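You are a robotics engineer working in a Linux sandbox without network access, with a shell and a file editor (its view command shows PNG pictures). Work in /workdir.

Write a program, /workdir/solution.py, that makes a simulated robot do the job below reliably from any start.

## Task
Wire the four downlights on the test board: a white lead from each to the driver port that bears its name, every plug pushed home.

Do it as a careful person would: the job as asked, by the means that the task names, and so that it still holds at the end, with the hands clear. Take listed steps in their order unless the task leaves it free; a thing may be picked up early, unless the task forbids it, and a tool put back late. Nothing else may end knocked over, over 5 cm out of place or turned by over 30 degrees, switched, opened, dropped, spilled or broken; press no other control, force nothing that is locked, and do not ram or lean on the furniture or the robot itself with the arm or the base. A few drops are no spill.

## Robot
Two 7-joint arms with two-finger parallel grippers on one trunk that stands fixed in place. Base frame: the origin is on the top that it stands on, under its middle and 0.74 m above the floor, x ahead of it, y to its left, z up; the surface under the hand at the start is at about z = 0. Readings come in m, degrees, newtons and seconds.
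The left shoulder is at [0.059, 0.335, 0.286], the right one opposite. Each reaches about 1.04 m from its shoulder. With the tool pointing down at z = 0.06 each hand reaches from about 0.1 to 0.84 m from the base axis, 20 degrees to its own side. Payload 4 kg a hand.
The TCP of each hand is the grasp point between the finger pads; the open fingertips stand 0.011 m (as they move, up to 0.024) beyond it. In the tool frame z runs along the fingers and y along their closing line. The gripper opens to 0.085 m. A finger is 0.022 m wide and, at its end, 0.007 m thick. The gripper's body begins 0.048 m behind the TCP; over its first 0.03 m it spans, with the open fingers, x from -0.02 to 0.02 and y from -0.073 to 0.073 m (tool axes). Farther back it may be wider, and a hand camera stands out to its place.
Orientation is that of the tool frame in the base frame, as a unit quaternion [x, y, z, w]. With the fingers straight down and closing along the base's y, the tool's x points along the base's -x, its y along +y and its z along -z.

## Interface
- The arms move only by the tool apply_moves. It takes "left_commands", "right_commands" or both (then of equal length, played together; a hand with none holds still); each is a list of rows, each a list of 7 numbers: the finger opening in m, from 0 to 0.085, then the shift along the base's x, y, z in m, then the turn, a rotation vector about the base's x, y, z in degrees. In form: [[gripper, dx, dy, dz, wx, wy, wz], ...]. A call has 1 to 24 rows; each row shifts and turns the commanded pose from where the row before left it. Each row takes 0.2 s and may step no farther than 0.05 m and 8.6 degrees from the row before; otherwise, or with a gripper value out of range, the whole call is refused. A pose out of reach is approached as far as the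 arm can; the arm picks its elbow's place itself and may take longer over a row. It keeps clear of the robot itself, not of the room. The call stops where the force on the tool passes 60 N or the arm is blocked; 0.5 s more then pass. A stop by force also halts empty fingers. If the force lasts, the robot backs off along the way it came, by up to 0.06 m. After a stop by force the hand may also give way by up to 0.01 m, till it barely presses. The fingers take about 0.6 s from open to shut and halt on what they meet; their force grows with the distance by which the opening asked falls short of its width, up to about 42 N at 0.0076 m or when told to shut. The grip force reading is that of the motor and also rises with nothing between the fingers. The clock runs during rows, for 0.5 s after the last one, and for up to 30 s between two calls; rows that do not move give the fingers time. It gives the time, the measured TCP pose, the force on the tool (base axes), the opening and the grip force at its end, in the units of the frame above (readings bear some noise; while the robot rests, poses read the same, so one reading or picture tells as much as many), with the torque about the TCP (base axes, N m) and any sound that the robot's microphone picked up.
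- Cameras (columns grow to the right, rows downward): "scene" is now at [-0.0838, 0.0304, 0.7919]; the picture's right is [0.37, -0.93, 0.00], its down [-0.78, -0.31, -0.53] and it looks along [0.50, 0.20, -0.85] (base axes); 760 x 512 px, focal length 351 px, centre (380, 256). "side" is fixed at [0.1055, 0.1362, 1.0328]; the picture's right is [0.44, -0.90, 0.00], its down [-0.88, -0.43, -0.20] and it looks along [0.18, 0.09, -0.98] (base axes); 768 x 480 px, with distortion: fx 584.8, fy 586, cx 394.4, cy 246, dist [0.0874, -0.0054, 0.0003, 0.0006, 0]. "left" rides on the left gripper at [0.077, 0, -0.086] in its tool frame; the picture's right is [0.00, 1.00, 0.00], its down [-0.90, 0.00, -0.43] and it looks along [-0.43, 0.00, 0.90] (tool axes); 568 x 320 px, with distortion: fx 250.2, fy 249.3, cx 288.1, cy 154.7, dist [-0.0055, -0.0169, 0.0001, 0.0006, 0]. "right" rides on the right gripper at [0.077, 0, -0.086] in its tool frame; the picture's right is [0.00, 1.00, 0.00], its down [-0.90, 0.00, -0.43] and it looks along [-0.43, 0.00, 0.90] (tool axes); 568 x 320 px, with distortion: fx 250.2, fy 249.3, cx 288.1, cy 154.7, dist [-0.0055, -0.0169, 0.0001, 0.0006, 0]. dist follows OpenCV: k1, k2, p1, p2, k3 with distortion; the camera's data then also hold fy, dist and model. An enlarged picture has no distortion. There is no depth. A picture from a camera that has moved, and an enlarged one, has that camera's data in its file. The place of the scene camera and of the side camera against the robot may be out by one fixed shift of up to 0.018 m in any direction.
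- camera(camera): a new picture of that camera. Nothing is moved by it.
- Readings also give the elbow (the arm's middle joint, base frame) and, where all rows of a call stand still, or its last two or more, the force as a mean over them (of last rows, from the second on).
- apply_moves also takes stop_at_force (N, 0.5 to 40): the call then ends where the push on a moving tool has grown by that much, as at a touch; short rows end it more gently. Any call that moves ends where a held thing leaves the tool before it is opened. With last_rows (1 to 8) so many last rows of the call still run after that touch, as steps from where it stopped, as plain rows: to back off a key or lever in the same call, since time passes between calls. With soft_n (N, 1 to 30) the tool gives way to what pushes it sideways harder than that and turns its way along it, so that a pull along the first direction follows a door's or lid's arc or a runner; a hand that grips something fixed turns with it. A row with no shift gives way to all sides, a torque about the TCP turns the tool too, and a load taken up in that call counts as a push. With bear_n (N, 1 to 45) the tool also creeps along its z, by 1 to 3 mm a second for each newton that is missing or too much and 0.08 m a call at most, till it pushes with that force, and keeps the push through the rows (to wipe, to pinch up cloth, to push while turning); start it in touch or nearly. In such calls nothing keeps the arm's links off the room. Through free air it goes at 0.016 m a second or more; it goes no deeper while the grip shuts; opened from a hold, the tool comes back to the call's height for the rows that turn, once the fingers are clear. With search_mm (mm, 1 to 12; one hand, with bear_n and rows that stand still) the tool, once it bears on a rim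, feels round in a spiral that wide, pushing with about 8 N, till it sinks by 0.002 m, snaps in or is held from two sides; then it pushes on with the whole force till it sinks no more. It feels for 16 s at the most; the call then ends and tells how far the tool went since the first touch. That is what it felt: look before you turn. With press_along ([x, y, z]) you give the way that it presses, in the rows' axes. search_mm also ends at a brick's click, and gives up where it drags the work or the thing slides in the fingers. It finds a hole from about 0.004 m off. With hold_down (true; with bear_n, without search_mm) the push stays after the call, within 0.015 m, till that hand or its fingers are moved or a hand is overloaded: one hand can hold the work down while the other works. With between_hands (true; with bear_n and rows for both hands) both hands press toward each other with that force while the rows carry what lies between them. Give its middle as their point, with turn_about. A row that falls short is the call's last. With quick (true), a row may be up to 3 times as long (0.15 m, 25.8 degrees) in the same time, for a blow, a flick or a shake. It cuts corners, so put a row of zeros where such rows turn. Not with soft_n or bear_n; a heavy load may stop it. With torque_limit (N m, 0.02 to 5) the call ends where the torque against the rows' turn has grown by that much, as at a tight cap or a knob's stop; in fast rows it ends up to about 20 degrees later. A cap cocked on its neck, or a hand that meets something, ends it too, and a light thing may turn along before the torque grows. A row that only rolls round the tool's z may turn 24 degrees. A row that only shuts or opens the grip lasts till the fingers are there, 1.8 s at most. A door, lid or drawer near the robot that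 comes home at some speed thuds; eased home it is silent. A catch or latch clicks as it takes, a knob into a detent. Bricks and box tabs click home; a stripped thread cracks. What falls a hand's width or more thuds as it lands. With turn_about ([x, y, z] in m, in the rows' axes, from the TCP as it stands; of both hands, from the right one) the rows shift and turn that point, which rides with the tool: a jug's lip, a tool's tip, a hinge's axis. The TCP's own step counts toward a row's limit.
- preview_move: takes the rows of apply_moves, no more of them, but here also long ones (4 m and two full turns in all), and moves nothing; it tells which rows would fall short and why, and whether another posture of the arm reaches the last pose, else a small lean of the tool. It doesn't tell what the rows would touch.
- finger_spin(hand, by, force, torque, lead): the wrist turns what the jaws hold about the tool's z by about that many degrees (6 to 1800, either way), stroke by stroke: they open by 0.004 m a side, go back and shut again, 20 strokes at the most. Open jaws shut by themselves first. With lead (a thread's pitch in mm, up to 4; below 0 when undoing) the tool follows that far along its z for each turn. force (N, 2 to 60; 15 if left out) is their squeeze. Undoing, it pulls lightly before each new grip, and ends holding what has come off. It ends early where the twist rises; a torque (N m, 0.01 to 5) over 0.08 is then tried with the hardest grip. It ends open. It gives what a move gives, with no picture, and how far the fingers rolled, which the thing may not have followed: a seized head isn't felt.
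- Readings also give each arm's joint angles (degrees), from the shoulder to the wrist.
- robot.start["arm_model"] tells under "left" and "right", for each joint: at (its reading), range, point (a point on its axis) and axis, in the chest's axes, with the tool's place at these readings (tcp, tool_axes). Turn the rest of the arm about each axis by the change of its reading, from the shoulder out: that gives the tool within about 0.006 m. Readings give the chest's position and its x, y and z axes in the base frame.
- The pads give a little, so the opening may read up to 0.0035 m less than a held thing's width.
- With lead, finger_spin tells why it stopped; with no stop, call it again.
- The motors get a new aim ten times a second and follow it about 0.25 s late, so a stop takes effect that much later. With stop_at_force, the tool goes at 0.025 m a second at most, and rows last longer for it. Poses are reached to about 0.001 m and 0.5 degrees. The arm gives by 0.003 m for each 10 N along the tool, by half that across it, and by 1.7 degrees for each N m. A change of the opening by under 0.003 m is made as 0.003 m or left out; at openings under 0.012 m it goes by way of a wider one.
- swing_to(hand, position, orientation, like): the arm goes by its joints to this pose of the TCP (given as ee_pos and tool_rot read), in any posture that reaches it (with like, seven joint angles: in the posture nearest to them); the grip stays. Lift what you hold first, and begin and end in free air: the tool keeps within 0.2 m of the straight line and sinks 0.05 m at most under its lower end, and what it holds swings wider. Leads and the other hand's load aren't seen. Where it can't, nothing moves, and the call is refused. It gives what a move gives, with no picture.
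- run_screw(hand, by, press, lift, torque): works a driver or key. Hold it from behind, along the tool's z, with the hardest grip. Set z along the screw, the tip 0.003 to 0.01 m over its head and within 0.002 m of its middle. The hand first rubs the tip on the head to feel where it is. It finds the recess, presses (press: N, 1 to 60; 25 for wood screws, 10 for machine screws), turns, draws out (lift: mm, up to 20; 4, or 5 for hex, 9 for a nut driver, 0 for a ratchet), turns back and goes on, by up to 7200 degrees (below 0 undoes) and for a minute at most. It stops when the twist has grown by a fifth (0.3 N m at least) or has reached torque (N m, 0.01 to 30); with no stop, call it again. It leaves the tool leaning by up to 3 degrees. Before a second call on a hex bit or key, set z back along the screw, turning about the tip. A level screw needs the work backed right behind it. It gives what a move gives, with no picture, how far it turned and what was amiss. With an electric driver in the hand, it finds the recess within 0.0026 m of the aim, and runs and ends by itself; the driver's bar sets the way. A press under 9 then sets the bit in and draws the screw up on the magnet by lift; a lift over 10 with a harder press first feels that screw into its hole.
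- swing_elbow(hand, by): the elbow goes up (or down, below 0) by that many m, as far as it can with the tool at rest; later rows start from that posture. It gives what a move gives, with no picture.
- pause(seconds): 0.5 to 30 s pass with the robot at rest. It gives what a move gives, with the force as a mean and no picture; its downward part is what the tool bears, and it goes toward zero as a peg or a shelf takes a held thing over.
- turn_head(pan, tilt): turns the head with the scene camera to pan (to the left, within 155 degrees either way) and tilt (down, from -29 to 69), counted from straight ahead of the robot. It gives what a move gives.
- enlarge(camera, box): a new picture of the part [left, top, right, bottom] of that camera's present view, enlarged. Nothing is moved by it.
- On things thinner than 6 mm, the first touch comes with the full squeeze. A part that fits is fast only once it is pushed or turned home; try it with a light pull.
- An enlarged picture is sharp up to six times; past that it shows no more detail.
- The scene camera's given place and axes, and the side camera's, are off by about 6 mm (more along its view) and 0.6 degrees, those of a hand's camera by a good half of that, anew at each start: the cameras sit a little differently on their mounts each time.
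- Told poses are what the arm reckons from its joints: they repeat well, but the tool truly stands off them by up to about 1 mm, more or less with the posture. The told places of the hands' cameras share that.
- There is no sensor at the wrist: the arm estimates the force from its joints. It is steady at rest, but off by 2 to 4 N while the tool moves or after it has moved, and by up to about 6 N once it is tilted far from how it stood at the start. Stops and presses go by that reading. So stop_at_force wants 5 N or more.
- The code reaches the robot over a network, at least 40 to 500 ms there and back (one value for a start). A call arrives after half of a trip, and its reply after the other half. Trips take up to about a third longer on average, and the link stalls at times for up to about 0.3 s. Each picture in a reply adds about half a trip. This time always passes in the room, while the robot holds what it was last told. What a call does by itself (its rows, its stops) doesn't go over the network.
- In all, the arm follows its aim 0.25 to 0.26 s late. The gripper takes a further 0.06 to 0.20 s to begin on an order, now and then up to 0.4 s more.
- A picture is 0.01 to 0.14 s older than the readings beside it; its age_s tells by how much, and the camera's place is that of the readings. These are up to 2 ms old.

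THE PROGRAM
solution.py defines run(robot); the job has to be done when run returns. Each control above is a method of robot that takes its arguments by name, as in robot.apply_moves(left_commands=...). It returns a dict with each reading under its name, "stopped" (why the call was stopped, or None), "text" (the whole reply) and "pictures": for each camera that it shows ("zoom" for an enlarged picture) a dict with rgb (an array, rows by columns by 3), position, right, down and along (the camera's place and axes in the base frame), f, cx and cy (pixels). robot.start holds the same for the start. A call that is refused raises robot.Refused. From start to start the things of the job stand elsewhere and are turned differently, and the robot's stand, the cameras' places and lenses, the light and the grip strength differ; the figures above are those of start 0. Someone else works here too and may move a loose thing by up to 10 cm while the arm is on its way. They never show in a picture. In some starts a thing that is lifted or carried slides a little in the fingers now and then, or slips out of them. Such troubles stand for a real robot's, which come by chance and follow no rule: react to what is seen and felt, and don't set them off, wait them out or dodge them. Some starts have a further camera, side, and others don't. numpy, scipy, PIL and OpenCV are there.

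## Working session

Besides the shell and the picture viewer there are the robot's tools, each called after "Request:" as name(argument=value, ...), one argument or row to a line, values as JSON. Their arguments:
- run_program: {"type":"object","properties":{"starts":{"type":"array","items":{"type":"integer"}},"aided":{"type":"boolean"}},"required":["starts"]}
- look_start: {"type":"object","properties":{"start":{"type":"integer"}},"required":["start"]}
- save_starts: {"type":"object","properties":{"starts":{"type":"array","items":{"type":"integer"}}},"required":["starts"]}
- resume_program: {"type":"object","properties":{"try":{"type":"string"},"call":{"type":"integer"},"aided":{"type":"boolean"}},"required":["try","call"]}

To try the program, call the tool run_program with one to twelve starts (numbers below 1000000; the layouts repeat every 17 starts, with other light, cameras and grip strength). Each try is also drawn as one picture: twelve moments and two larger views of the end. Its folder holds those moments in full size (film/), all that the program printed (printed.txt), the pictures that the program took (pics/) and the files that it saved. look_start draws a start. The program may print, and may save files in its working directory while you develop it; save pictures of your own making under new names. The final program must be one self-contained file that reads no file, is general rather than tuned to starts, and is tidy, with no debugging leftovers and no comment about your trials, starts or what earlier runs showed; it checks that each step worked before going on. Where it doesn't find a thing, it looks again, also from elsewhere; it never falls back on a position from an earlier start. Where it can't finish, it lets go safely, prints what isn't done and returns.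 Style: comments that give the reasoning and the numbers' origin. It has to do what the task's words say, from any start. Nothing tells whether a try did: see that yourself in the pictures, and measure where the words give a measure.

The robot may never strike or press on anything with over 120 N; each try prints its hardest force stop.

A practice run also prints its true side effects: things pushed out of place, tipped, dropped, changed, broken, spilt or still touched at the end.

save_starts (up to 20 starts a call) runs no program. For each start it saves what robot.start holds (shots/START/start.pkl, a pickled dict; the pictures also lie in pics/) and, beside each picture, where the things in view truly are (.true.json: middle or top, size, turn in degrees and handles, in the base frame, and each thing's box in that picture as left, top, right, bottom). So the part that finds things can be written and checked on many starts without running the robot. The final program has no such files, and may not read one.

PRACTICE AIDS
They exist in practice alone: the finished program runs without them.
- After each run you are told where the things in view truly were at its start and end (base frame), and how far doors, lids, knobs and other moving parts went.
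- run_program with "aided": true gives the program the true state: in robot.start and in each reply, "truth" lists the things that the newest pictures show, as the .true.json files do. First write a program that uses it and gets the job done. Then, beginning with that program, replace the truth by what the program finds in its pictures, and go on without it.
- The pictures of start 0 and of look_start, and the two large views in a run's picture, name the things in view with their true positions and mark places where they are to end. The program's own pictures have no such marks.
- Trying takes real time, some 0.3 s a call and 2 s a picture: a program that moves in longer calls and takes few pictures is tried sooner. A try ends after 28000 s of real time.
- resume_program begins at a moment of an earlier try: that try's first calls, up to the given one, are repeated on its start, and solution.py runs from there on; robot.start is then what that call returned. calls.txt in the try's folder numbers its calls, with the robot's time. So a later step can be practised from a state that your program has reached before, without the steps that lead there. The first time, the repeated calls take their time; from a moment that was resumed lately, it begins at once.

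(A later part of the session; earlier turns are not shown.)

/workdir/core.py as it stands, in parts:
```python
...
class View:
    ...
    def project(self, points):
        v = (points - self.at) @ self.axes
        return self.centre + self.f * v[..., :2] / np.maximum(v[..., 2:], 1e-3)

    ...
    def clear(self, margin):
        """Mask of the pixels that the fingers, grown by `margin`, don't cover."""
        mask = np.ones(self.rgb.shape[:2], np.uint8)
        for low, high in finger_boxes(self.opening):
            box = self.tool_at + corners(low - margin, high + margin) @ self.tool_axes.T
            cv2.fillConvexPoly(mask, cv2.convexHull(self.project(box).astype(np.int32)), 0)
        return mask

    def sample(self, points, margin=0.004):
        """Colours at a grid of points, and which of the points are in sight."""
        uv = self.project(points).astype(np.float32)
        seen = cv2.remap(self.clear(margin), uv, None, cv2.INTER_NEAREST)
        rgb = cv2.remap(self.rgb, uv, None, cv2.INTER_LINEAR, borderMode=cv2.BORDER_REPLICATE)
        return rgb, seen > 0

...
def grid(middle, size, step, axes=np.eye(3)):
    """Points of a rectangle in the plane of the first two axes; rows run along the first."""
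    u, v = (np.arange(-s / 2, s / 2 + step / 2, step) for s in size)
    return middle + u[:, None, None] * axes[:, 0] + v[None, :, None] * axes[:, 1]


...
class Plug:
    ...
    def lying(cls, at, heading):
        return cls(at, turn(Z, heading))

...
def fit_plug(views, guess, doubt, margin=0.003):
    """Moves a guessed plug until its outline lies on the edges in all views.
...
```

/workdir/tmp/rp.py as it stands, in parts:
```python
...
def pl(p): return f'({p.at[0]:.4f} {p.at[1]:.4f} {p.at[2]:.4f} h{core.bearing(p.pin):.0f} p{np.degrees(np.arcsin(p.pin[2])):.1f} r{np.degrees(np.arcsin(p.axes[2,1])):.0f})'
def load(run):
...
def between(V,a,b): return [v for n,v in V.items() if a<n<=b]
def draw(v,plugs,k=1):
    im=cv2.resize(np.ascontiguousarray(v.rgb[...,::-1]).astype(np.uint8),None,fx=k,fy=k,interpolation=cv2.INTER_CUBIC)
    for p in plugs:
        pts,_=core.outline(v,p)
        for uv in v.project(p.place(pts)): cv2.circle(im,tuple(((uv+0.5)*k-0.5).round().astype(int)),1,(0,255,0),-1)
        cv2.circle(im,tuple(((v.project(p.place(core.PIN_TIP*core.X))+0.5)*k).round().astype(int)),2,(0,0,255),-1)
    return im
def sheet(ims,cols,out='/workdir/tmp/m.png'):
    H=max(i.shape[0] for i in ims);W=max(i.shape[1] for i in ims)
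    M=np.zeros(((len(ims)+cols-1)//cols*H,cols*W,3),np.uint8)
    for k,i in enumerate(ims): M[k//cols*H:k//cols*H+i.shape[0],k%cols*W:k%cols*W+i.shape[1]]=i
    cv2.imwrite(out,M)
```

Request:
run_program(
  starts=[17,18,19,20,21,22,23,24,25,26,27,28],
  aided=true,
)

```text
start 17: the program ran to its end; ended at 98 s after 81 calls; force stops 0; side effects: none; picture: runs/007_start17/film.png
truly, at the start (base frame, m): light lead middle [0.401, 0.381, 0.003]; lead plug middle [0.439, 0.128, 0.007], turned 50.0 degrees; lead plug middle [0.362, 0.634, 0.007], turned 85.0 degrees; light lead middle [0.335, 0.174, 0.004]; lead plug middle [0.384, -0.076, 0.007], turned 23.0 degrees; lead plug middle [0.283, 0.424, 0.007], turned 103.0 degrees; light lead middle [0.296, 0.299, 0.004]; lead plug middle [0.285, 0.047, 0.007], turned 86.0 degrees; lead plug middle [0.334, 0.549, 0.007], turned 95.0 degrees; light lead middle [0.3, 0.292, 0.003]; lead plug middle [0.327, 0.044, 0.007], turned 73.0 degrees; lead plug middle [0.299, 0.545, 0.007], turned 110.0 degrees
truly, at the end (base frame, m): light lead middle [0.401, 0.381, 0.003]; lead plug middle [0.439, 0.128, 0.007], turned 50.0 degrees; lead plug middle [0.362, 0.634, 0.007], turned 85.0 degrees; light lead middle [0.335, 0.174, 0.004]; lead plug middle [0.384, -0.076, 0.007], turned 23.0 degrees; lead plug middle [0.283, 0.424, 0.007], turned 103.0 degrees; light lead middle [0.296, 0.299, 0.004]; lead plug middle [0.285, 0.047, 0.007], turned 86.0 degrees; lead plug middle [0.334, 0.549, 0.007], turned 95.0 degrees; light lead middle [0.3, 0.292, 0.003]; lead plug middle [0.327, 0.044, 0.007], turned 73.0 degrees; lead plug middle [0.299, 0.545, 0.007], turned 110.0 degrees; drain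 trap middle [0.305, -0.405, 0.029], turned 0.0 degrees

start 18: the program ran to its end; ended at 105 s after 81 calls; force stops 0; side effects: none; picture: runs/007_start18/film.png
truly, at the start (base frame, m): light lead middle [0.407, 0.373, 0.003]; lead plug middle [0.406, 0.135, 0.007], turned 131.0 degrees; lead plug middle [0.371, 0.617, 0.007], turned 149.0 degrees; light lead middle [0.392, 0.262, 0.003]; lead plug middle [0.379, 0.008, 0.007], turned 47.0 degrees; lead plug middle [0.403, 0.515, 0.007], turned 88.0 degrees; light lead middle [0.335, 0.308, 0.003]; lead plug middle [0.346, 0.052, 0.007], turned 23.0 degrees; lead plug middle [0.324, 0.563, 0.007], turned 161.0 degrees; light lead middle [0.302, 0.224, 0.003]; lead plug middle [0.292, -0.032, 0.007], turned 59.0 degrees; lead plug middle [0.312, 0.48, 0.007], turned 133.0 degrees
truly, at the end (base frame, m): light lead middle [0.407, 0.373, 0.003]; lead plug middle [0.406, 0.135, 0.007], turned 131.0 degrees; lead plug middle [0.371, 0.617, 0.007], turned 149.0 degrees; light lead middle [0.392, 0.262, 0.003]; lead plug middle [0.379, 0.008, 0.007], turned 47.0 degrees; lead plug middle [0.403, 0.515, 0.007], turned 88.0 degrees; light lead middle [0.335, 0.308, 0.003]; lead plug middle [0.346, 0.052, 0.007], turned 23.0 degrees; lead plug middle [0.324, 0.563, 0.007], turned 161.0 degrees; light lead middle [0.302, 0.224, 0.003]; lead plug middle [0.292, -0.032, 0.007], turned 59.0 degrees; lead plug middle [0.312, 0.48, 0.007], turned 133.0 degrees; drain trap middle [0.305, -0.405, 0.029], turned 0.0 degrees

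start 19: the program ran to its end; ended at 112 s after 81 calls; force stops 0; side effects: none; picture: runs/007_start19/film.png
truly, at the start (base frame, m): light lead middle [0.434, 0.26, 0.003]; lead plug middle [0.435, 0.004, 0.007], turned 41.0 degrees; lead plug middle [0.432, 0.515, 0.007], turned 77.0 degrees; light lead middle [0.317, 0.136, 0.003]; lead plug middle [0.317, -0.119, 0.007], turned 174.0 degrees; lead plug middle [0.311, 0.392, 0.008], turned 2.0 degrees; light lead middle [0.331, 0.325, 0.003]; lead plug middle [0.314, 0.069, 0.008], turned -5.0 degrees; lead plug middle [0.339, 0.58, 0.007], turned -173.0 degrees; light lead middle [0.299, 0.239, 0.003]; lead plug middle [0.295, -0.017, 0.007], turned -85.0 degrees; lead plug middle [0.304, 0.495, 0.007], turned -90.0 degrees
truly, at the end (base frame, m): light lead middle [0.434, 0.26, 0.003]; lead plug middle [0.435, 0.004, 0.007], turned 41.0 degrees; lead plug middle [0.432, 0.515, 0.007], turned 77.0 degrees; light lead middle [0.317, 0.136, 0.003]; lead plug middle [0.317, -0.119, 0.007], turned 174.0 degrees; lead plug middle [0.311, 0.392, 0.008], turned 2.0 degrees; light lead middle [0.331, 0.325, 0.003]; lead plug middle [0.314, 0.069, 0.008], turned -5.0 degrees; lead plug middle [0.339, 0.58, 0.007], turned -173.0 degrees; light lead middle [0.299, 0.239, 0.003]; lead plug middle [0.295, -0.017, 0.007], turned -85.0 degrees; lead plug middle [0.304, 0.495, 0.007], turned -90.0 degrees; drain trap middle [0.305, -0.405, 0.029], turned 0.0 degrees

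start 20: the program ran to its end; ended at 120 s after 81 calls; force stops 0; side effects: none; picture: runs/007_start20/film.png
truly, at the start (base frame, m): light lead middle [0.423, 0.413, 0.003]; lead plug middle [0.421, 0.157, 0.007], turned 41.0 degrees; lead plug middle [0.425, 0.668, 0.007], turned 76.0 degrees; light lead middle [0.346, 0.21, 0.003]; lead plug middle [0.322, -0.04, 0.007], turned 37.0 degrees; lead plug middle [0.393, 0.456, 0.007], turned -39.0 degrees; light lead middle [0.361, 0.319, 0.003]; lead plug middle [0.369, 0.064, 0.007], turned -174.0 degrees; lead plug middle [0.35, 0.574, 0.007], turned 137.0 degrees; light lead middle [0.299, 0.318, 0.003]; lead plug middle [0.3, 0.063, 0.007], turned 68.0 degrees; lead plug middle [0.299, 0.574, 0.007], turned 143.0 degrees
truly, at the end (base frame, m): light lead middle [0.423, 0.413, 0.003]; lead plug middle [0.421, 0.157, 0.007], turned 41.0 degrees; lead plug middle [0.425, 0.668, 0.007], turned 76.0 degrees; light lead middle [0.346, 0.21, 0.003]; lead plug middle [0.322, -0.04, 0.007], turned 37.0 degrees; lead plug middle [0.393, 0.456, 0.007], turned -39.0 degrees; light lead middle [0.361, 0.319, 0.003]; lead plug middle [0.369, 0.064, 0.007], turned -174.0 degrees; lead plug middle [0.35, 0.574, 0.007], turned 137.0 degrees; light lead middle [0.299, 0.318, 0.003]; lead plug middle [0.3, 0.063, 0.007], turned 68.0 degrees; lead plug middle [0.299, 0.574, 0.007], turned 143.0 degrees; drain trap middle [0.305, -0.355, 0.029], turned 0.0 degrees

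start 21: the program ran to its end; ended at 100 s after 81 calls; force stops 0; side effects: none; picture: runs/007_start21/film.png
truly, at the start (base frame, m): light lead middle [0.418, 0.263, 0.003]; lead plug middle [0.41, 0.008, 0.007], turned 87.0 degrees; lead plug middle [0.424, 0.519, 0.007], turned -59.0 degrees; light lead middle [0.401, 0.172, 0.003]; lead plug middle [0.42, -0.082, 0.007], turned -59.0 degrees; lead plug middle [0.368, 0.425, 0.007], turned 98.0 degrees; light lead middle [0.363, 0.257, 0.003]; lead plug middle [0.342, 0.002, 0.007], turned -54.0 degrees; lead plug middle [0.383, 0.511, 0.007], turned 153.0 degrees; light lead middle [0.306, 0.156, 0.003]; lead plug middle [0.293, -0.099, 0.007], turned 58.0 degrees; lead plug middle [0.319, 0.412, 0.007], turned 132.0 degrees
truly, at the end (base frame, m): light lead middle [0.418, 0.263, 0.003]; lead plug middle [0.41, 0.008, 0.007], turned 87.0 degrees; lead plug middle [0.424, 0.519, 0.007], turned -59.0 degrees; light lead middle [0.401, 0.172, 0.003]; lead plug middle [0.42, -0.082, 0.007], turned -59.0 degrees; lead plug middle [0.368, 0.425, 0.007], turned 98.0 degrees; light lead middle [0.363, 0.257, 0.003]; lead plug middle [0.342, 0.002, 0.007], turned -54.0 degrees; lead plug middle [0.383, 0.511, 0.007], turned 153.0 degrees; light lead middle [0.306, 0.156, 0.003]; lead plug middle [0.293, -0.099, 0.007], turned 58.0 degrees; lead plug middle [0.319, 0.412, 0.007], turned 132.0 degrees; drain trap middle [0.305, -0.405, 0.029], turned 0.0 degrees

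start 22: the program ran to its end; ended at 112 s after 81 calls; force stops 0; side effects: none; picture: runs/007_start22/film.png
truly, at the start (base frame, m): light lead middle [0.417, 0.301, 0.003]; lead plug middle [0.409, 0.045, 0.007], turned 39.0 degrees; lead plug middle [0.425, 0.557, 0.007], turned 75.0 degrees; light lead middle [0.34, 0.166, 0.003]; lead plug middle [0.368, -0.087, 0.007], turned -47.0 degrees; lead plug middle [0.302, 0.419, 0.007], turned 113.0 degrees; light lead middle [0.362, 0.256, 0.003]; lead plug middle [0.346, 0.0, 0.007], turned 85.0 degrees; lead plug middle [0.364, 0.512, 0.007], turned -171.0 degrees; light lead middle [0.321, 0.347, 0.003]; lead plug middle [0.303, 0.091, 0.007], turned -81.0 degrees; lead plug middle [0.338, 0.602, 0.007], turned -102.0 degrees
truly, at the end (base frame, m): light lead middle [0.417, 0.301, 0.003]; lead plug middle [0.409, 0.045, 0.007], turned 39.0 degrees; lead plug middle [0.425, 0.557, 0.007], turned 75.0 degrees; light lead middle [0.34, 0.166, 0.003]; lead plug middle [0.368, -0.087, 0.007], turned -47.0 degrees; lead plug middle [0.302, 0.419, 0.007], turned 113.0 degrees; light lead middle [0.362, 0.256, 0.003]; lead plug middle [0.346, 0.0, 0.007], turned 85.0 degrees; lead plug middle [0.364, 0.512, 0.007], turned -171.0 degrees; light lead middle [0.321, 0.347, 0.003]; lead plug middle [0.303, 0.091, 0.007], turned -81.0 degrees; lead plug middle [0.338, 0.602, 0.007], turned -102.0 degrees; drain trap middle [0.305, -0.405, 0.029], turned 0.0 degrees

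start 23: the program ran to its end; ended at 94 s after 81 calls; force stops 0; side effects: none; picture: runs/007_start23/film.png
truly, at the start (base frame, m): light lead middle [0.411, 0.34, 0.003]; lead plug middle [0.423, 0.085, 0.007], turned 29.0 degrees; lead plug middle [0.399, 0.596, 0.007], turned 32.0 degrees; light lead middle [0.397, 0.155, 0.003]; lead plug middle [0.414, -0.1, 0.007], turned -16.0 degrees; lead plug middle [0.364, 0.408, 0.007], turned 105.0 degrees; light lead middle [0.372, 0.266, 0.003]; lead plug middle [0.352, 0.011, 0.007], turned -28.0 degrees; lead plug middle [0.39, 0.52, 0.007], turned -110.0 degrees; light lead middle [0.322, 0.232, 0.003]; lead plug middle [0.318, -0.024, 0.007], turned 60.0 degrees; lead plug middle [0.325, 0.487, 0.007], turned 135.0 degrees
truly, at the end (base frame, m): light lead middle [0.411, 0.34, 0.003]; lead plug middle [0.423, 0.085, 0.007], turned 29.0 degrees; lead plug middle [0.399, 0.596, 0.007], turned 32.0 degrees; light lead middle [0.397, 0.155, 0.003]; lead plug middle [0.414, -0.1, 0.007], turned -16.0 degrees; lead plug middle [0.364, 0.408, 0.007], turned 105.0 degrees; light lead middle [0.372, 0.266, 0.003]; lead plug middle [0.352, 0.011, 0.007], turned -28.0 degrees; lead plug middle [0.39, 0.52, 0.007], turned -110.0 degrees; light lead middle [0.322, 0.232, 0.003]; lead plug middle [0.318, -0.024, 0.007], turned 60.0 degrees; lead plug middle [0.325, 0.487, 0.007], turned 135.0 degrees; drain trap middle [0.305, -0.405, 0.029], turned 0.0 degrees

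start 24: the program ran to its end; ended at 104 s after 81 calls; force stops 0; side effects: none; picture: runs/007_start24/film.png
truly, at the start (base frame, m): light lead middle [0.425, 0.212, 0.003]; lead plug middle [0.433, -0.044, 0.007], turned 43.0 degrees; lead plug middle [0.417, 0.468, 0.007], turned 78.0 degrees; light lead middle [0.378, 0.151, 0.003]; lead plug middle [0.379, -0.105, 0.007], turned 22.0 degrees; lead plug middle [0.378, 0.407, 0.007], turned 150.0 degrees; light lead middle [0.305, 0.353, 0.003]; lead plug middle [0.328, 0.099, 0.007], turned 61.0 degrees; lead plug middle [0.279, 0.607, 0.007], turned 150.0 degrees; light lead middle [0.302, 0.293, 0.003]; lead plug middle [0.315, 0.038, 0.007], turned 24.0 degrees; lead plug middle [0.3, 0.548, 0.007], turned -122.0 degrees
truly, at the end (base frame, m): light lead middle [0.425, 0.212, 0.003]; lead plug middle [0.433, -0.044, 0.007], turned 43.0 degrees; lead plug middle [0.417, 0.468, 0.007], turned 78.0 degrees; light lead middle [0.378, 0.151, 0.003]; lead plug middle [0.379, -0.105, 0.007], turned 22.0 degrees; lead plug middle [0.378, 0.407, 0.007], turned 150.0 degrees; light lead middle [0.305, 0.353, 0.003]; lead plug middle [0.328, 0.099, 0.007], turned 61.0 degrees; lead plug middle [0.279, 0.607, 0.007], turned 150.0 degrees; light lead middle [0.302, 0.293, 0.003]; lead plug middle [0.315, 0.038, 0.007], turned 24.0 degrees; lead plug middle [0.3, 0.548, 0.007], turned -122.0 degrees; drain trap middle [0.305, -0.405, 0.029], turned 0.0 degrees; single outlet box middle [-0.13, 0.59, 0.035], turned 160.0 degrees

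start 25: the program ran to its end; ended at 107 s after 81 calls; force stops 0; side effects: none; picture: runs/007_start25/film.png
truly, at the start (base frame, m): light lead middle [0.439, 0.326, 0.003]; lead plug middle [0.442, 0.07, 0.007], turned 42.0 degrees; lead plug middle [0.435, 0.582, 0.007], turned 77.0 degrees; light lead middle [0.362, 0.133, 0.003]; lead plug middle [0.338, -0.121, 0.007], turned -16.0 degrees; lead plug middle [0.385, 0.388, 0.007], turned 144.0 degrees; light lead middle [0.35, 0.277, 0.004]; lead plug middle [0.403, 0.03, 0.007], turned 162.0 degrees; lead plug middle [0.348, 0.529, 0.007], turned 4.0 degrees; light lead middle [0.331, 0.21, 0.003]; lead plug middle [0.368, -0.043, 0.007], turned 99.0 degrees; lead plug middle [0.297, 0.463, 0.007], turned 164.0 degrees
truly, at the end (base frame, m): light lead middle [0.439, 0.326, 0.003]; lead plug middle [0.442, 0.07, 0.007], turned 42.0 degrees; lead plug middle [0.435, 0.582, 0.007], turned 77.0 degrees; light lead middle [0.362, 0.133, 0.003]; lead plug middle [0.338, -0.121, 0.007], turned -16.0 degrees; lead plug middle [0.385, 0.388, 0.007], turned 144.0 degrees; light lead middle [0.35, 0.277, 0.004]; lead plug middle [0.403, 0.03, 0.007], turned 162.0 degrees; lead plug middle [0.348, 0.529, 0.007], turned 4.0 degrees; light lead middle [0.331, 0.21, 0.003]; lead plug middle [0.368, -0.043, 0.007], turned 99.0 degrees; lead plug middle [0.297, 0.463, 0.007], turned 164.0 degrees; drain trap middle [0.305, -0.405, 0.029], turned 0.0 degrees

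start 26: the program ran to its end; ended at 101 s after 81 calls; force stops 0; side effects: none; picture: runs/007_start26/film.png
truly, at the start (base frame, m): light lead middle [0.308, 0.15, 0.003]; lead plug middle [0.324, -0.104, 0.007], turned 104.0 degrees; lead plug middle [0.32, 0.402, 0.007], turned 136.0 degrees; light lead middle [0.392, 0.164, 0.003]; lead plug middle [0.408, -0.091, 0.007], turned 25.0 degrees; lead plug middle [0.376, 0.419, 0.007], turned 153.0 degrees; light lead middle [0.285, 0.368, 0.003]; lead plug middle [0.282, 0.113, 0.007], turned 24.0 degrees; lead plug middle [0.291, 0.624, 0.007], turned 128.0 degrees; light lead middle [0.327, 0.301, 0.003]; lead plug middle [0.288, 0.049, 0.007], turned 76.0 degrees; lead plug middle [0.346, 0.556, 0.007], turned -171.0 degrees
truly, at the end (base frame, m): light lead middle [0.308, 0.15, 0.003]; lead plug middle [0.324, -0.104, 0.007], turned 104.0 degrees; lead plug middle [0.32, 0.402, 0.007], turned 136.0 degrees; light lead middle [0.392, 0.164, 0.003]; lead plug middle [0.408, -0.091, 0.007], turned 25.0 degrees; lead plug middle [0.376, 0.419, 0.007], turned 153.0 degrees; light lead middle [0.285, 0.368, 0.003]; lead plug middle [0.282, 0.113, 0.007], turned 24.0 degrees; lead plug middle [0.291, 0.624, 0.007], turned 128.0 degrees; light lead middle [0.327, 0.301, 0.003]; lead plug middle [0.288, 0.049, 0.007], turned 76.0 degrees; lead plug middle [0.346, 0.556, 0.007], turned -171.0 degrees; drain trap middle [0.305, -0.405, 0.029], turned 0.0 degrees; single outlet box middle [-0.13, 0.59, 0.035], turned 160.0 degrees

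start 27: the program ran to its end; ended at 98 s after 81 calls; force stops 0; side effects: none; picture: runs/007_start27/film.png
truly, at the start (base frame, m): light lead middle [0.406, 0.356, 0.003]; lead plug middle [0.413, 0.101, 0.007], turned 36.0 degrees; lead plug middle [0.398, 0.612, 0.007], turned 60.0 degrees; light lead middle [0.348, 0.101, 0.003]; lead plug middle [0.308, -0.151, 0.007], turned -79.0 degrees; lead plug middle [0.386, 0.354, 0.007], turned -45.0 degrees; light lead middle [0.373, 0.358, 0.003]; lead plug middle [0.378, 0.104, 0.007], turned 169.0 degrees; lead plug middle [0.365, 0.613, 0.007], turned 132.0 degrees; light lead middle [0.328, 0.21, 0.003]; lead plug middle [0.346, -0.044, 0.007], turned 102.0 degrees; lead plug middle [0.326, 0.466, 0.007], turned -164.0 degrees
truly, at the end (base frame, m): light lead middle [0.406, 0.356, 0.003]; lead plug middle [0.413, 0.101, 0.007], turned 36.0 degrees; lead plug middle [0.398, 0.612, 0.007], turned 60.0 degrees; light lead middle [0.348, 0.101, 0.003]; lead plug middle [0.308, -0.151, 0.007], turned -79.0 degrees; lead plug middle [0.386, 0.354, 0.007], turned -45.0 degrees; light lead middle [0.373, 0.358, 0.003]; lead plug middle [0.378, 0.104, 0.007], turned 169.0 degrees; lead plug middle [0.365, 0.613, 0.007], turned 132.0 degrees; light lead middle [0.328, 0.21, 0.003]; lead plug middle [0.346, -0.044, 0.007], turned 102.0 degrees; lead plug middle [0.326, 0.466, 0.007], turned -164.0 degrees; drain trap middle [0.305, -0.405, 0.029], turned 0.0 degrees

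start 28: the program ran to its end; ended at 107 s after 81 calls; force stops 0; side effects: none; picture: runs/007_start28/film.png
truly, at the start (base frame, m): light lead middle [0.423, 0.29, 0.003]; lead plug middle [0.416, 0.035, 0.007], turned 40.0 degrees; lead plug middle [0.429, 0.546, 0.007], turned 75.0 degrees; light lead middle [0.3, 0.161, 0.004]; lead plug middle [0.32, -0.093, 0.007], turned 22.0 degrees; lead plug middle [0.283, 0.414, 0.007], turned 97.0 degrees; light lead middle [0.296, 0.332, 0.003]; lead plug middle [0.277, 0.078, 0.007], turned 87.0 degrees; lead plug middle [0.317, 0.586, 0.007], turned -6.0 degrees; light lead middle [0.298, 0.234, 0.004]; lead plug middle [0.29, -0.02, 0.007], turned 167.0 degrees; lead plug middle [0.324, 0.488, 0.009], turned -5.0 degrees
truly, at the end (base frame, m): light lead middle [0.423, 0.29, 0.003]; lead plug middle [0.416, 0.035, 0.007], turned 40.0 degrees; lead plug middle [0.429, 0.546, 0.007], turned 75.0 degrees; light lead middle [0.3, 0.161, 0.004]; lead plug middle [0.32, -0.093, 0.007], turned 22.0 degrees; lead plug middle [0.283, 0.414, 0.007], turned 97.0 degrees; light lead middle [0.296, 0.332, 0.003]; lead plug middle [0.277, 0.078, 0.007], turned 87.0 degrees; lead plug middle [0.317, 0.586, 0.007], turned -6.0 degrees; light lead middle [0.298, 0.234, 0.004]; lead plug middle [0.29, -0.02, 0.007], turned 167.0 degrees; lead plug middle [0.324, 0.488, 0.009], turned -5.0 degrees; drain trap middle [0.305, -0.405, 0.029], turned 0.0 degrees; single outlet box middle [-0.13, 0.59, 0.035], turned 160.0 degrees
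```

```bash
cd /workdir; for d in runs/007_*; do echo $d; grep -v '^      #' $d/log.txt | grep -v '^close\|^truth\|^sweep\|^< find' | cut -c1-200; done
```

```text
runs/007_start17
  board [0.2136 0.2602 0.0006] 0.04028215432213351 {0: 6, 1: 7, 2: 4, 3: 5} [-0.0018 -0.0034  0.0021 -0.     -0.0029 -0.0049]
real 88 calls 81
runs/007_start18
  board [0.2137 0.2601 0.0002] 0.11012721665491361 {0: 6, 1: 7, 2: 4, 3: 5} [-0.0025 -0.0007  0.0032  0.0035  0.001   0.0026]
real 93 calls 81
runs/007_start19
  board [0.2123 0.26   0.    ] 0.06535926230718257 {0: 6, 1: 7, 2: 4, 3: 5} [ 0.0044  0.0025  0.0018 -0.004  -0.0012 -0.0033]
real 99 calls 81
runs/007_start20
  board [ 0.2127  0.3105 -0.    ] 0.010290256308422077 {0: 6, 1: 7, 2: 4, 3: 5} [-0.0009  0.0028  0.0049  0.0061  0.0048 -0.0048]
real 103 calls 81
runs/007_start21
  board [0.2109 0.2602 0.0002] -0.023075664839549478 {0: 6, 1: 7, 2: 4, 3: 5} [-0.0021  0.0006  0.0035 -0.0019 -0.0013 -0.0055]
real 92 calls 81
runs/007_start22
  board [0.2123 0.2587 0.0002] 0.09921437696438613 {0: 6, 1: 7, 2: 4, 3: 5} [ 0.0003 -0.0008 -0.004  -0.0027 -0.0131 -0.001 ]
real 95 calls 81
runs/007_start23
  board [ 0.2117  0.26   -0.    ] 0.11770743973712135 {0: 6, 1: 7, 2: 4, 3: 5} [0.005  0.0005 0.0028 0.004  0.0002 0.0044]
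real 88 calls 81
runs/007_start24
  board [0.2124 0.2597 0.0004] 0.09799257925043978 {0: 6, 1: 7, 2: 4, 3: 5} [-0.0045 -0.0003  0.0007  0.0027 -0.0002  0.002 ]
real 90 calls 81
runs/007_start25
  board [0.2147 0.2606 0.0003] -0.023857595357381883 {0: 6, 1: 7, 2: 4, 3: 5} [ 0.0007  0.0001  0.0035 -0.008   0.0069 -0.0014]
real 95 calls 81
runs/007_start26
  board [0.2122 0.2603 0.0003] -0.00428176634553966 {0: 6, 1: 7, 2: 4, 3: 5} [-0.0006 -0.002  -0.003   0.0015  0.0043  0.0015]
real 96 calls 81
runs/007_start27
  board [0.2142 0.2588 0.0005] -0.15333482456263495 {0: 6, 1: 7, 2: 4, 3: 5} [ 0.0005 -0.0006 -0.0059  0.0006  0.0032  0.    ]
real 86 calls 81
runs/007_start28
  board [0.213  0.2593 0.0001] 0.0028221161116870333 {0: 6, 1: 7, 2: 4, 3: 5} [-0.0013 -0.0017  0.001  -0.0001  0.0017 -0.0007]
real 92 calls 81
```

Request:
run_program(
  starts=[29,30,31,32,33],
  aided=true,
)

```text
start 29: the program ran to its end; ended at 114 s after 81 calls; force stops 0; side effects: none; picture: runs/008_start29/film.png
truly, at the start (base frame, m): light lead middle [0.408, 0.406, 0.003]; lead plug middle [0.416, 0.15, 0.007], turned 43.0 degrees; lead plug middle [0.399, 0.662, 0.007], turned 78.0 degrees; light lead middle [0.345, 0.171, 0.003]; lead plug middle [0.319, -0.084, 0.007], turned 45.0 degrees; lead plug middle [0.374, 0.425, 0.007], turned 107.0 degrees; light lead middle [0.307, 0.404, 0.013]; lead plug middle [0.227, 0.173, 0.051], turned -126.0 degrees; lead plug middle [0.314, 0.655, 0.007], turned -34.0 degrees; light lead middle [0.324, 0.211, 0.003]; lead plug middle [0.373, -0.038, 0.007], turned 128.0 degrees; lead plug middle [0.293, 0.464, 0.007], turned 102.0 degrees
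truly, at the end (base frame, m): light lead middle [0.408, 0.406, 0.003]; lead plug middle [0.416, 0.15, 0.007], turned 43.0 degrees; lead plug middle [0.399, 0.662, 0.007], turned 78.0 degrees; light lead middle [0.345, 0.171, 0.003]; lead plug middle [0.319, -0.084, 0.007], turned 45.0 degrees; lead plug middle [0.374, 0.425, 0.007], turned 107.0 degrees; light lead middle [0.307, 0.404, 0.013]; lead plug middle [0.227, 0.173, 0.051], turned -126.0 degrees; lead plug middle [0.314, 0.655, 0.007], turned -34.0 degrees; light lead middle [0.324, 0.211, 0.003]; lead plug middle [0.373, -0.038, 0.007], turned 128.0 degrees; lead plug middle [0.293, 0.464, 0.007], turned 102.0 degrees; drain trap middle [0.305, -0.405, 0.029], turned 0.0 degrees

start 30: the program ran to its end; ended at 97 s after 81 calls; force stops 0; side effects: none; picture: runs/008_start30/film.png
truly, at the start (base frame, m): light lead middle [0.418, 0.392, 0.003]; lead plug middle [0.424, 0.136, 0.007], turned 43.0 degrees; lead plug middle [0.411, 0.648, 0.007], turned 78.0 degrees; light lead middle [0.395, 0.168, 0.003]; lead plug middle [0.411, -0.087, 0.007], turned 25.0 degrees; lead plug middle [0.378, 0.423, 0.007], turned 153.0 degrees; light lead middle [0.338, 0.277, 0.004]; lead plug middle [0.333, 0.022, 0.007], turned 87.0 degrees; lead plug middle [0.334, 0.532, 0.007], turned 113.0 degrees; light lead middle [0.328, 0.213, 0.003]; lead plug middle [0.348, -0.041, 0.007], turned 115.0 degrees; lead plug middle [0.314, 0.467, 0.007], turned 119.0 degrees
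truly, at the end (base frame, m): light lead middle [0.418, 0.392, 0.003]; lead plug middle [0.424, 0.136, 0.007], turned 43.0 degrees; lead plug middle [0.411, 0.648, 0.007], turned 78.0 degrees; light lead middle [0.395, 0.168, 0.003]; lead plug middle [0.411, -0.087, 0.007], turned 25.0 degrees; lead plug middle [0.378, 0.423, 0.007], turned 153.0 degrees; light lead middle [0.338, 0.277, 0.004]; lead plug middle [0.333, 0.022, 0.007], turned 87.0 degrees; lead plug middle [0.334, 0.532, 0.007], turned 113.0 degrees; light lead middle [0.328, 0.213, 0.003]; lead plug middle [0.348, -0.041, 0.007], turned 115.0 degrees; lead plug middle [0.314, 0.467, 0.007], turned 119.0 degrees; drain trap middle [0.305, -0.405, 0.029], turned 0.0 degrees

start 31: the program ran to its end; ended at 120 s after 81 calls; force stops 0; side effects: none; picture: runs/008_start31/film.png
truly, at the start (base frame, m): light lead middle [0.431, 0.336, 0.003]; lead plug middle [0.43, 0.08, 0.007], turned 41.0 degrees; lead plug middle [0.432, 0.592, 0.007], turned 76.0 degrees; light lead middle [0.359, 0.154, 0.003]; lead plug middle [0.321, -0.099, 0.007], turned 23.0 degrees; lead plug middle [0.401, 0.405, 0.007], turned -98.0 degrees; light lead middle [0.295, 0.372, 0.007]; lead plug middle [0.359, 0.129, 0.007], turned 103.0 degrees; lead plug middle [0.286, 0.622, 0.007], turned -41.0 degrees; light lead middle [0.317, 0.332, 0.003]; lead plug middle [0.306, 0.082, 0.007], turned 174.0 degrees; lead plug middle [0.324, 0.579, 0.007], turned 57.0 degrees
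truly, at the end (base frame, m): light lead middle [0.431, 0.336, 0.003]; lead plug middle [0.43, 0.08, 0.007], turned 41.0 degrees; lead plug middle [0.432, 0.592, 0.007], turned 76.0 degrees; light lead middle [0.359, 0.154, 0.003]; lead plug middle [0.321, -0.099, 0.007], turned 23.0 degrees; lead plug middle [0.401, 0.405, 0.007], turned -98.0 degrees; light lead middle [0.295, 0.372, 0.007]; lead plug middle [0.359, 0.129, 0.007], turned 103.0 degrees; lead plug middle [0.286, 0.622, 0.007], turned -41.0 degrees; light lead middle [0.317, 0.332, 0.003]; lead plug middle [0.306, 0.082, 0.007], turned 174.0 degrees; lead plug middle [0.324, 0.579, 0.007], turned 57.0 degrees; drain trap middle [0.305, -0.405, 0.029], turned 0.0 degrees; single outlet box middle [-0.13, 0.59, 0.035], turned 160.0 degrees

start 32: the program ran to its end; ended at 113 s after 81 calls; force stops 0; side effects: none; picture: runs/008_start32/film.png
truly, at the start (base frame, m): light lead middle [0.305, 0.402, 0.003]; lead plug middle [0.321, 0.147, 0.007], turned 65.0 degrees; lead plug middle [0.289, 0.657, 0.007], turned 86.0 degrees; light lead middle [0.393, 0.131, 0.003]; lead plug middle [0.401, -0.124, 0.007], turned 23.0 degrees; lead plug middle [0.386, 0.387, 0.007], turned 151.0 degrees; light lead middle [0.351, 0.271, 0.003]; lead plug middle [0.352, 0.015, 0.007], turned 12.0 degrees; lead plug middle [0.349, 0.527, 0.007], turned 172.0 degrees; light lead middle [0.335, 0.197, 0.003]; lead plug middle [0.339, -0.059, 0.007], turned -46.0 degrees; lead plug middle [0.33, 0.453, 0.007], turned -170.0 degrees
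truly, at the end (base frame, m): light lead middle [0.305, 0.402, 0.003]; lead plug middle [0.321, 0.147, 0.007], turned 65.0 degrees; lead plug middle [0.289, 0.657, 0.007], turned 86.0 degrees; light lead middle [0.393, 0.131, 0.003]; lead plug middle [0.401, -0.124, 0.007], turned 23.0 degrees; lead plug middle [0.386, 0.387, 0.007], turned 151.0 degrees; light lead middle [0.351, 0.271, 0.003]; lead plug middle [0.352, 0.015, 0.007], turned 12.0 degrees; lead plug middle [0.349, 0.527, 0.007], turned 172.0 degrees; light lead middle [0.335, 0.197, 0.003]; lead plug middle [0.339, -0.059, 0.007], turned -46.0 degrees; lead plug middle [0.33, 0.453, 0.007], turned -170.0 degrees; drain trap middle [0.305, -0.405, 0.029], turned 0.0 degrees; single outlet box middle [-0.13, 0.59, 0.035], turned 160.0 degrees

start 33: the program ran to its end; ended at 100 s after 81 calls; force stops 0; side effects: none; picture: runs/008_start33/film.png
truly, at the start (base frame, m): light lead middle [0.414, 0.251, 0.003]; lead plug middle [0.413, -0.004, 0.007], turned 41.0 degrees; lead plug middle [0.414, 0.507, 0.007], turned 76.0 degrees; light lead middle [0.38, 0.227, 0.003]; lead plug middle [0.379, -0.028, 0.007], turned 21.0 degrees; lead plug middle [0.38, 0.483, 0.007], turned 150.0 degrees; light lead middle [0.354, 0.354, 0.003]; lead plug middle [0.355, 0.098, 0.007], turned 21.0 degrees; lead plug middle [0.354, 0.609, 0.007], turned 159.0 degrees; light lead middle [0.296, 0.337, 0.003]; lead plug middle [0.295, 0.081, 0.007], turned 61.0 degrees; lead plug middle [0.297, 0.593, 0.007], turned 135.0 degrees
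truly, at the end (base frame, m): light lead middle [0.414, 0.251, 0.003]; lead plug middle [0.413, -0.004, 0.007], turned 41.0 degrees; lead plug middle [0.414, 0.507, 0.007], turned 76.0 degrees; light lead middle [0.38, 0.227, 0.003]; lead plug middle [0.379, -0.028, 0.007], turned 21.0 degrees; lead plug middle [0.38, 0.483, 0.007], turned 150.0 degrees; light lead middle [0.354, 0.354, 0.003]; lead plug middle [0.355, 0.098, 0.007], turned 21.0 degrees; lead plug middle [0.354, 0.609, 0.007], turned 159.0 degrees; light lead middle [0.296, 0.337, 0.003]; lead plug middle [0.295, 0.081, 0.007], turned 61.0 degrees; lead plug middle [0.297, 0.593, 0.007], turned 135.0 degrees; drain trap middle [0.305, -0.405, 0.029], turned 0.0 degrees
```

```bash
cd /workdir/tmp && cat > t4.py <<'EOF'
from rp import *
import glob,ast
ims=[]
for d in sorted(glob.glob('/workdir/runs/00[78]_*'),key=lambda d:int(d.split('start')[1])):
    V,board=load(d.split('/')[-1])
    L=open(d+'/log.txt').read().split('\n')
    a,b=[tuple(map(int,l.split()[1:])) for l in L if l.startswith('sweep')][0]
    vs=between(V,a,b)
    pts=core.grid(np.array([0.345,0.26,0.005]),(0.24,0.94),0.0012)[::-1,::-1]
    best=np.zeros(pts.shape[:2]);M=np.zeros(pts.shape)
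    for v in vs:
        rgb,seen=v.sample(pts); w=seen/(abs(pts[...,1]-v.at[1])+0.01)
        M[w>best]=rgb[w>best]; best=np.maximum(w,best)
    im=np.ascontiguousarray(M[...,::-1]).astype(np.uint8); cv2.putText(im,d.split('start')[1],(4,14),0,0.5,(0,255,255),1)
    ims.append(im)
sheet(ims[:16],2)
EOF
python t4.py
```

```text
(no output)
```

View /workdir/tmp/m.png

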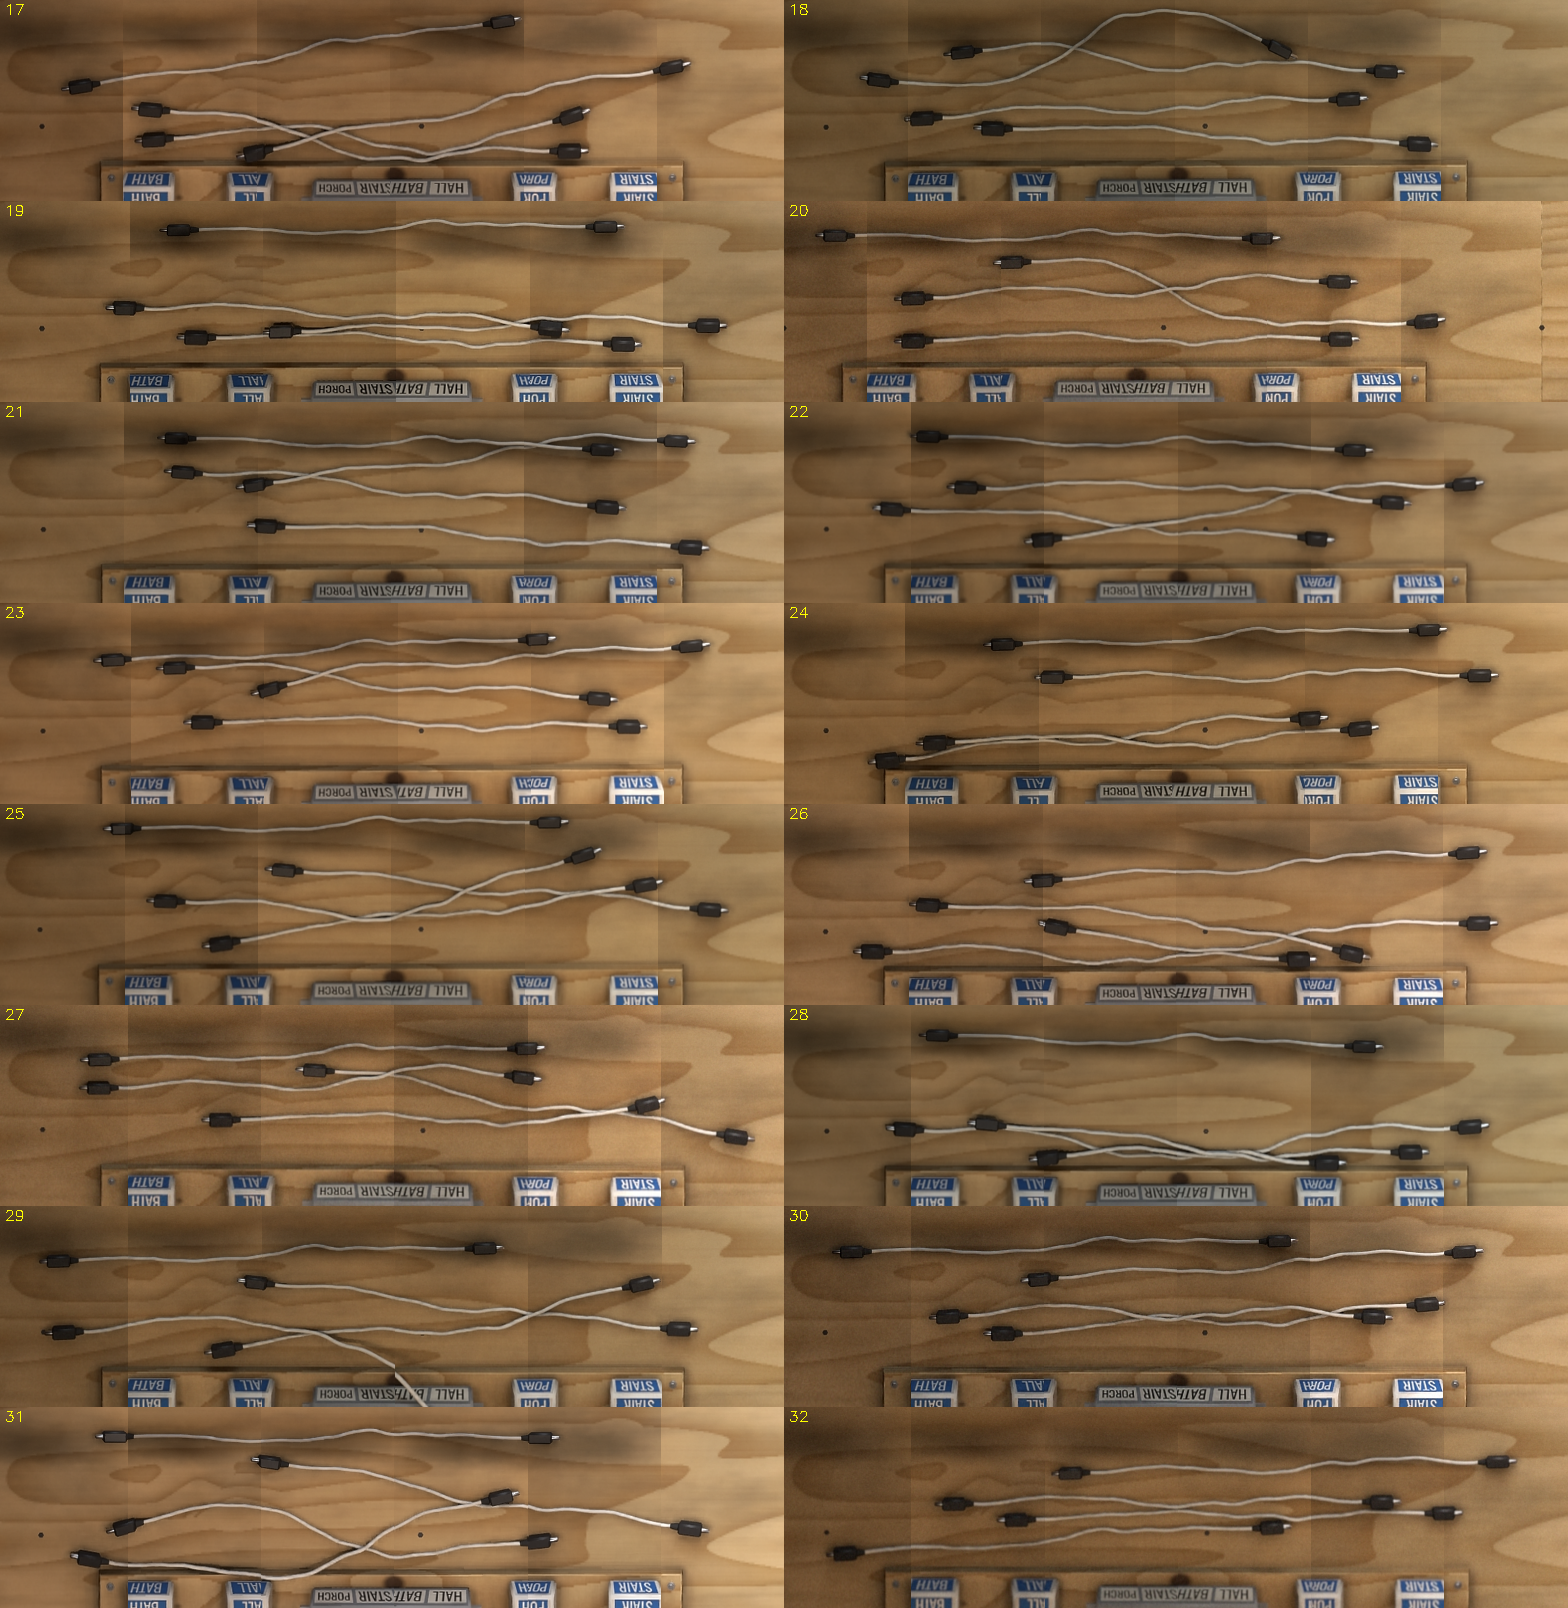

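```bash
cd /workdir/tmp && cat > ds.py <<'EOF'
from rp import *
import glob,ast,os
def data():
    if os.path.exists('/workdir/tmp/ds.pkl'):
        raw=pickle.load(open('/workdir/tmp/ds.pkl','rb'))
    else:
        raw=[]
        for d in sorted(glob.glob('/workdir/runs/00[78]_*'),key=lambda d:int(d.split('start')[1])):
            V,board=load(d.split('/')[-1]); L=open(d+'/log.txt').read().split('\n')
            sw=[tuple(map(int,l.split()[1:])) for l in L if l.startswith('sweep')]
            cl=[(int(l.split()[1]),int(l.split()[2]),np.array(ast.literal_eval(l[l.index('['):]))) for l in L if l.startswith('close')]
            for v in V.values(): v.rgb=v.rgb.astype(np.uint8)
            raw.append((int(d.split('start')[1]),V,board,sw,cl))
        pickle.dump(raw,open('/workdir/tmp/ds.pkl','wb'))
    for s,V,board,sw,cl in raw:
        for v in V.values(): v.rgb=v.rgb.astype(np.float32)
        yield s,board,[between(V,*x) for x in sw],[(between(V,a,b),c) for a,b,c in cl]
        V.clear()
EOF
cat > t5.py <<'EOF'
from ds import *
ims=[]
for s,board,sw,cl in data():
    if s in (17,20,28):
        for k in ((0,4) if s!=28 else (2,5)):
            vs,c=cl[k]
            p,sh=core.fit_plug(vs,core.Plug.lying(c,-85 if c[1]<0.25 else 95),np.array([0.003, 0.003, 0.003, 0.15, 0.15, 0.2]))
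            print(s,pl(p),sh,c)
            for v in vs:
                u=(v.project(c)*1.5).astype(int); im=np.pad(draw(v,[p],1.5),((120,120),(200,200),(0,0)))
                ims.append(im[u[1]+30:u[1]+210,u[0]:u[0]+400])
sheet(ims,4)
EOF
python t5.py
```

```text
17 (0.3852 -0.0765 0.0063 h-79 p-1.7 r-1) 0.9393939393939394 [ 0.384 -0.076  0.007]
17 (0.2836 0.4241 0.0069 h104 p-4.4 r1) 0.8529411764705882 [0.283 0.424 0.007]
20 (0.3215 -0.0409 0.0060 h-84 p-0.9 r-1) 0.9760479041916168 [ 0.322 -0.04   0.007]
20 (0.3922 0.4565 0.0059 h92 p-1.4 r1) 0.9216867469879518 [0.393 0.456 0.007]
28 (0.4158 0.0334 0.0057 h-92 p-2.1 r-1) 0.9337349397590361 [0.416 0.035 0.007]
28 (0.3237 0.4870 0.0071 h84 p-3.0 r-4) 0.8373493975903614 [0.324 0.488 0.009]
```

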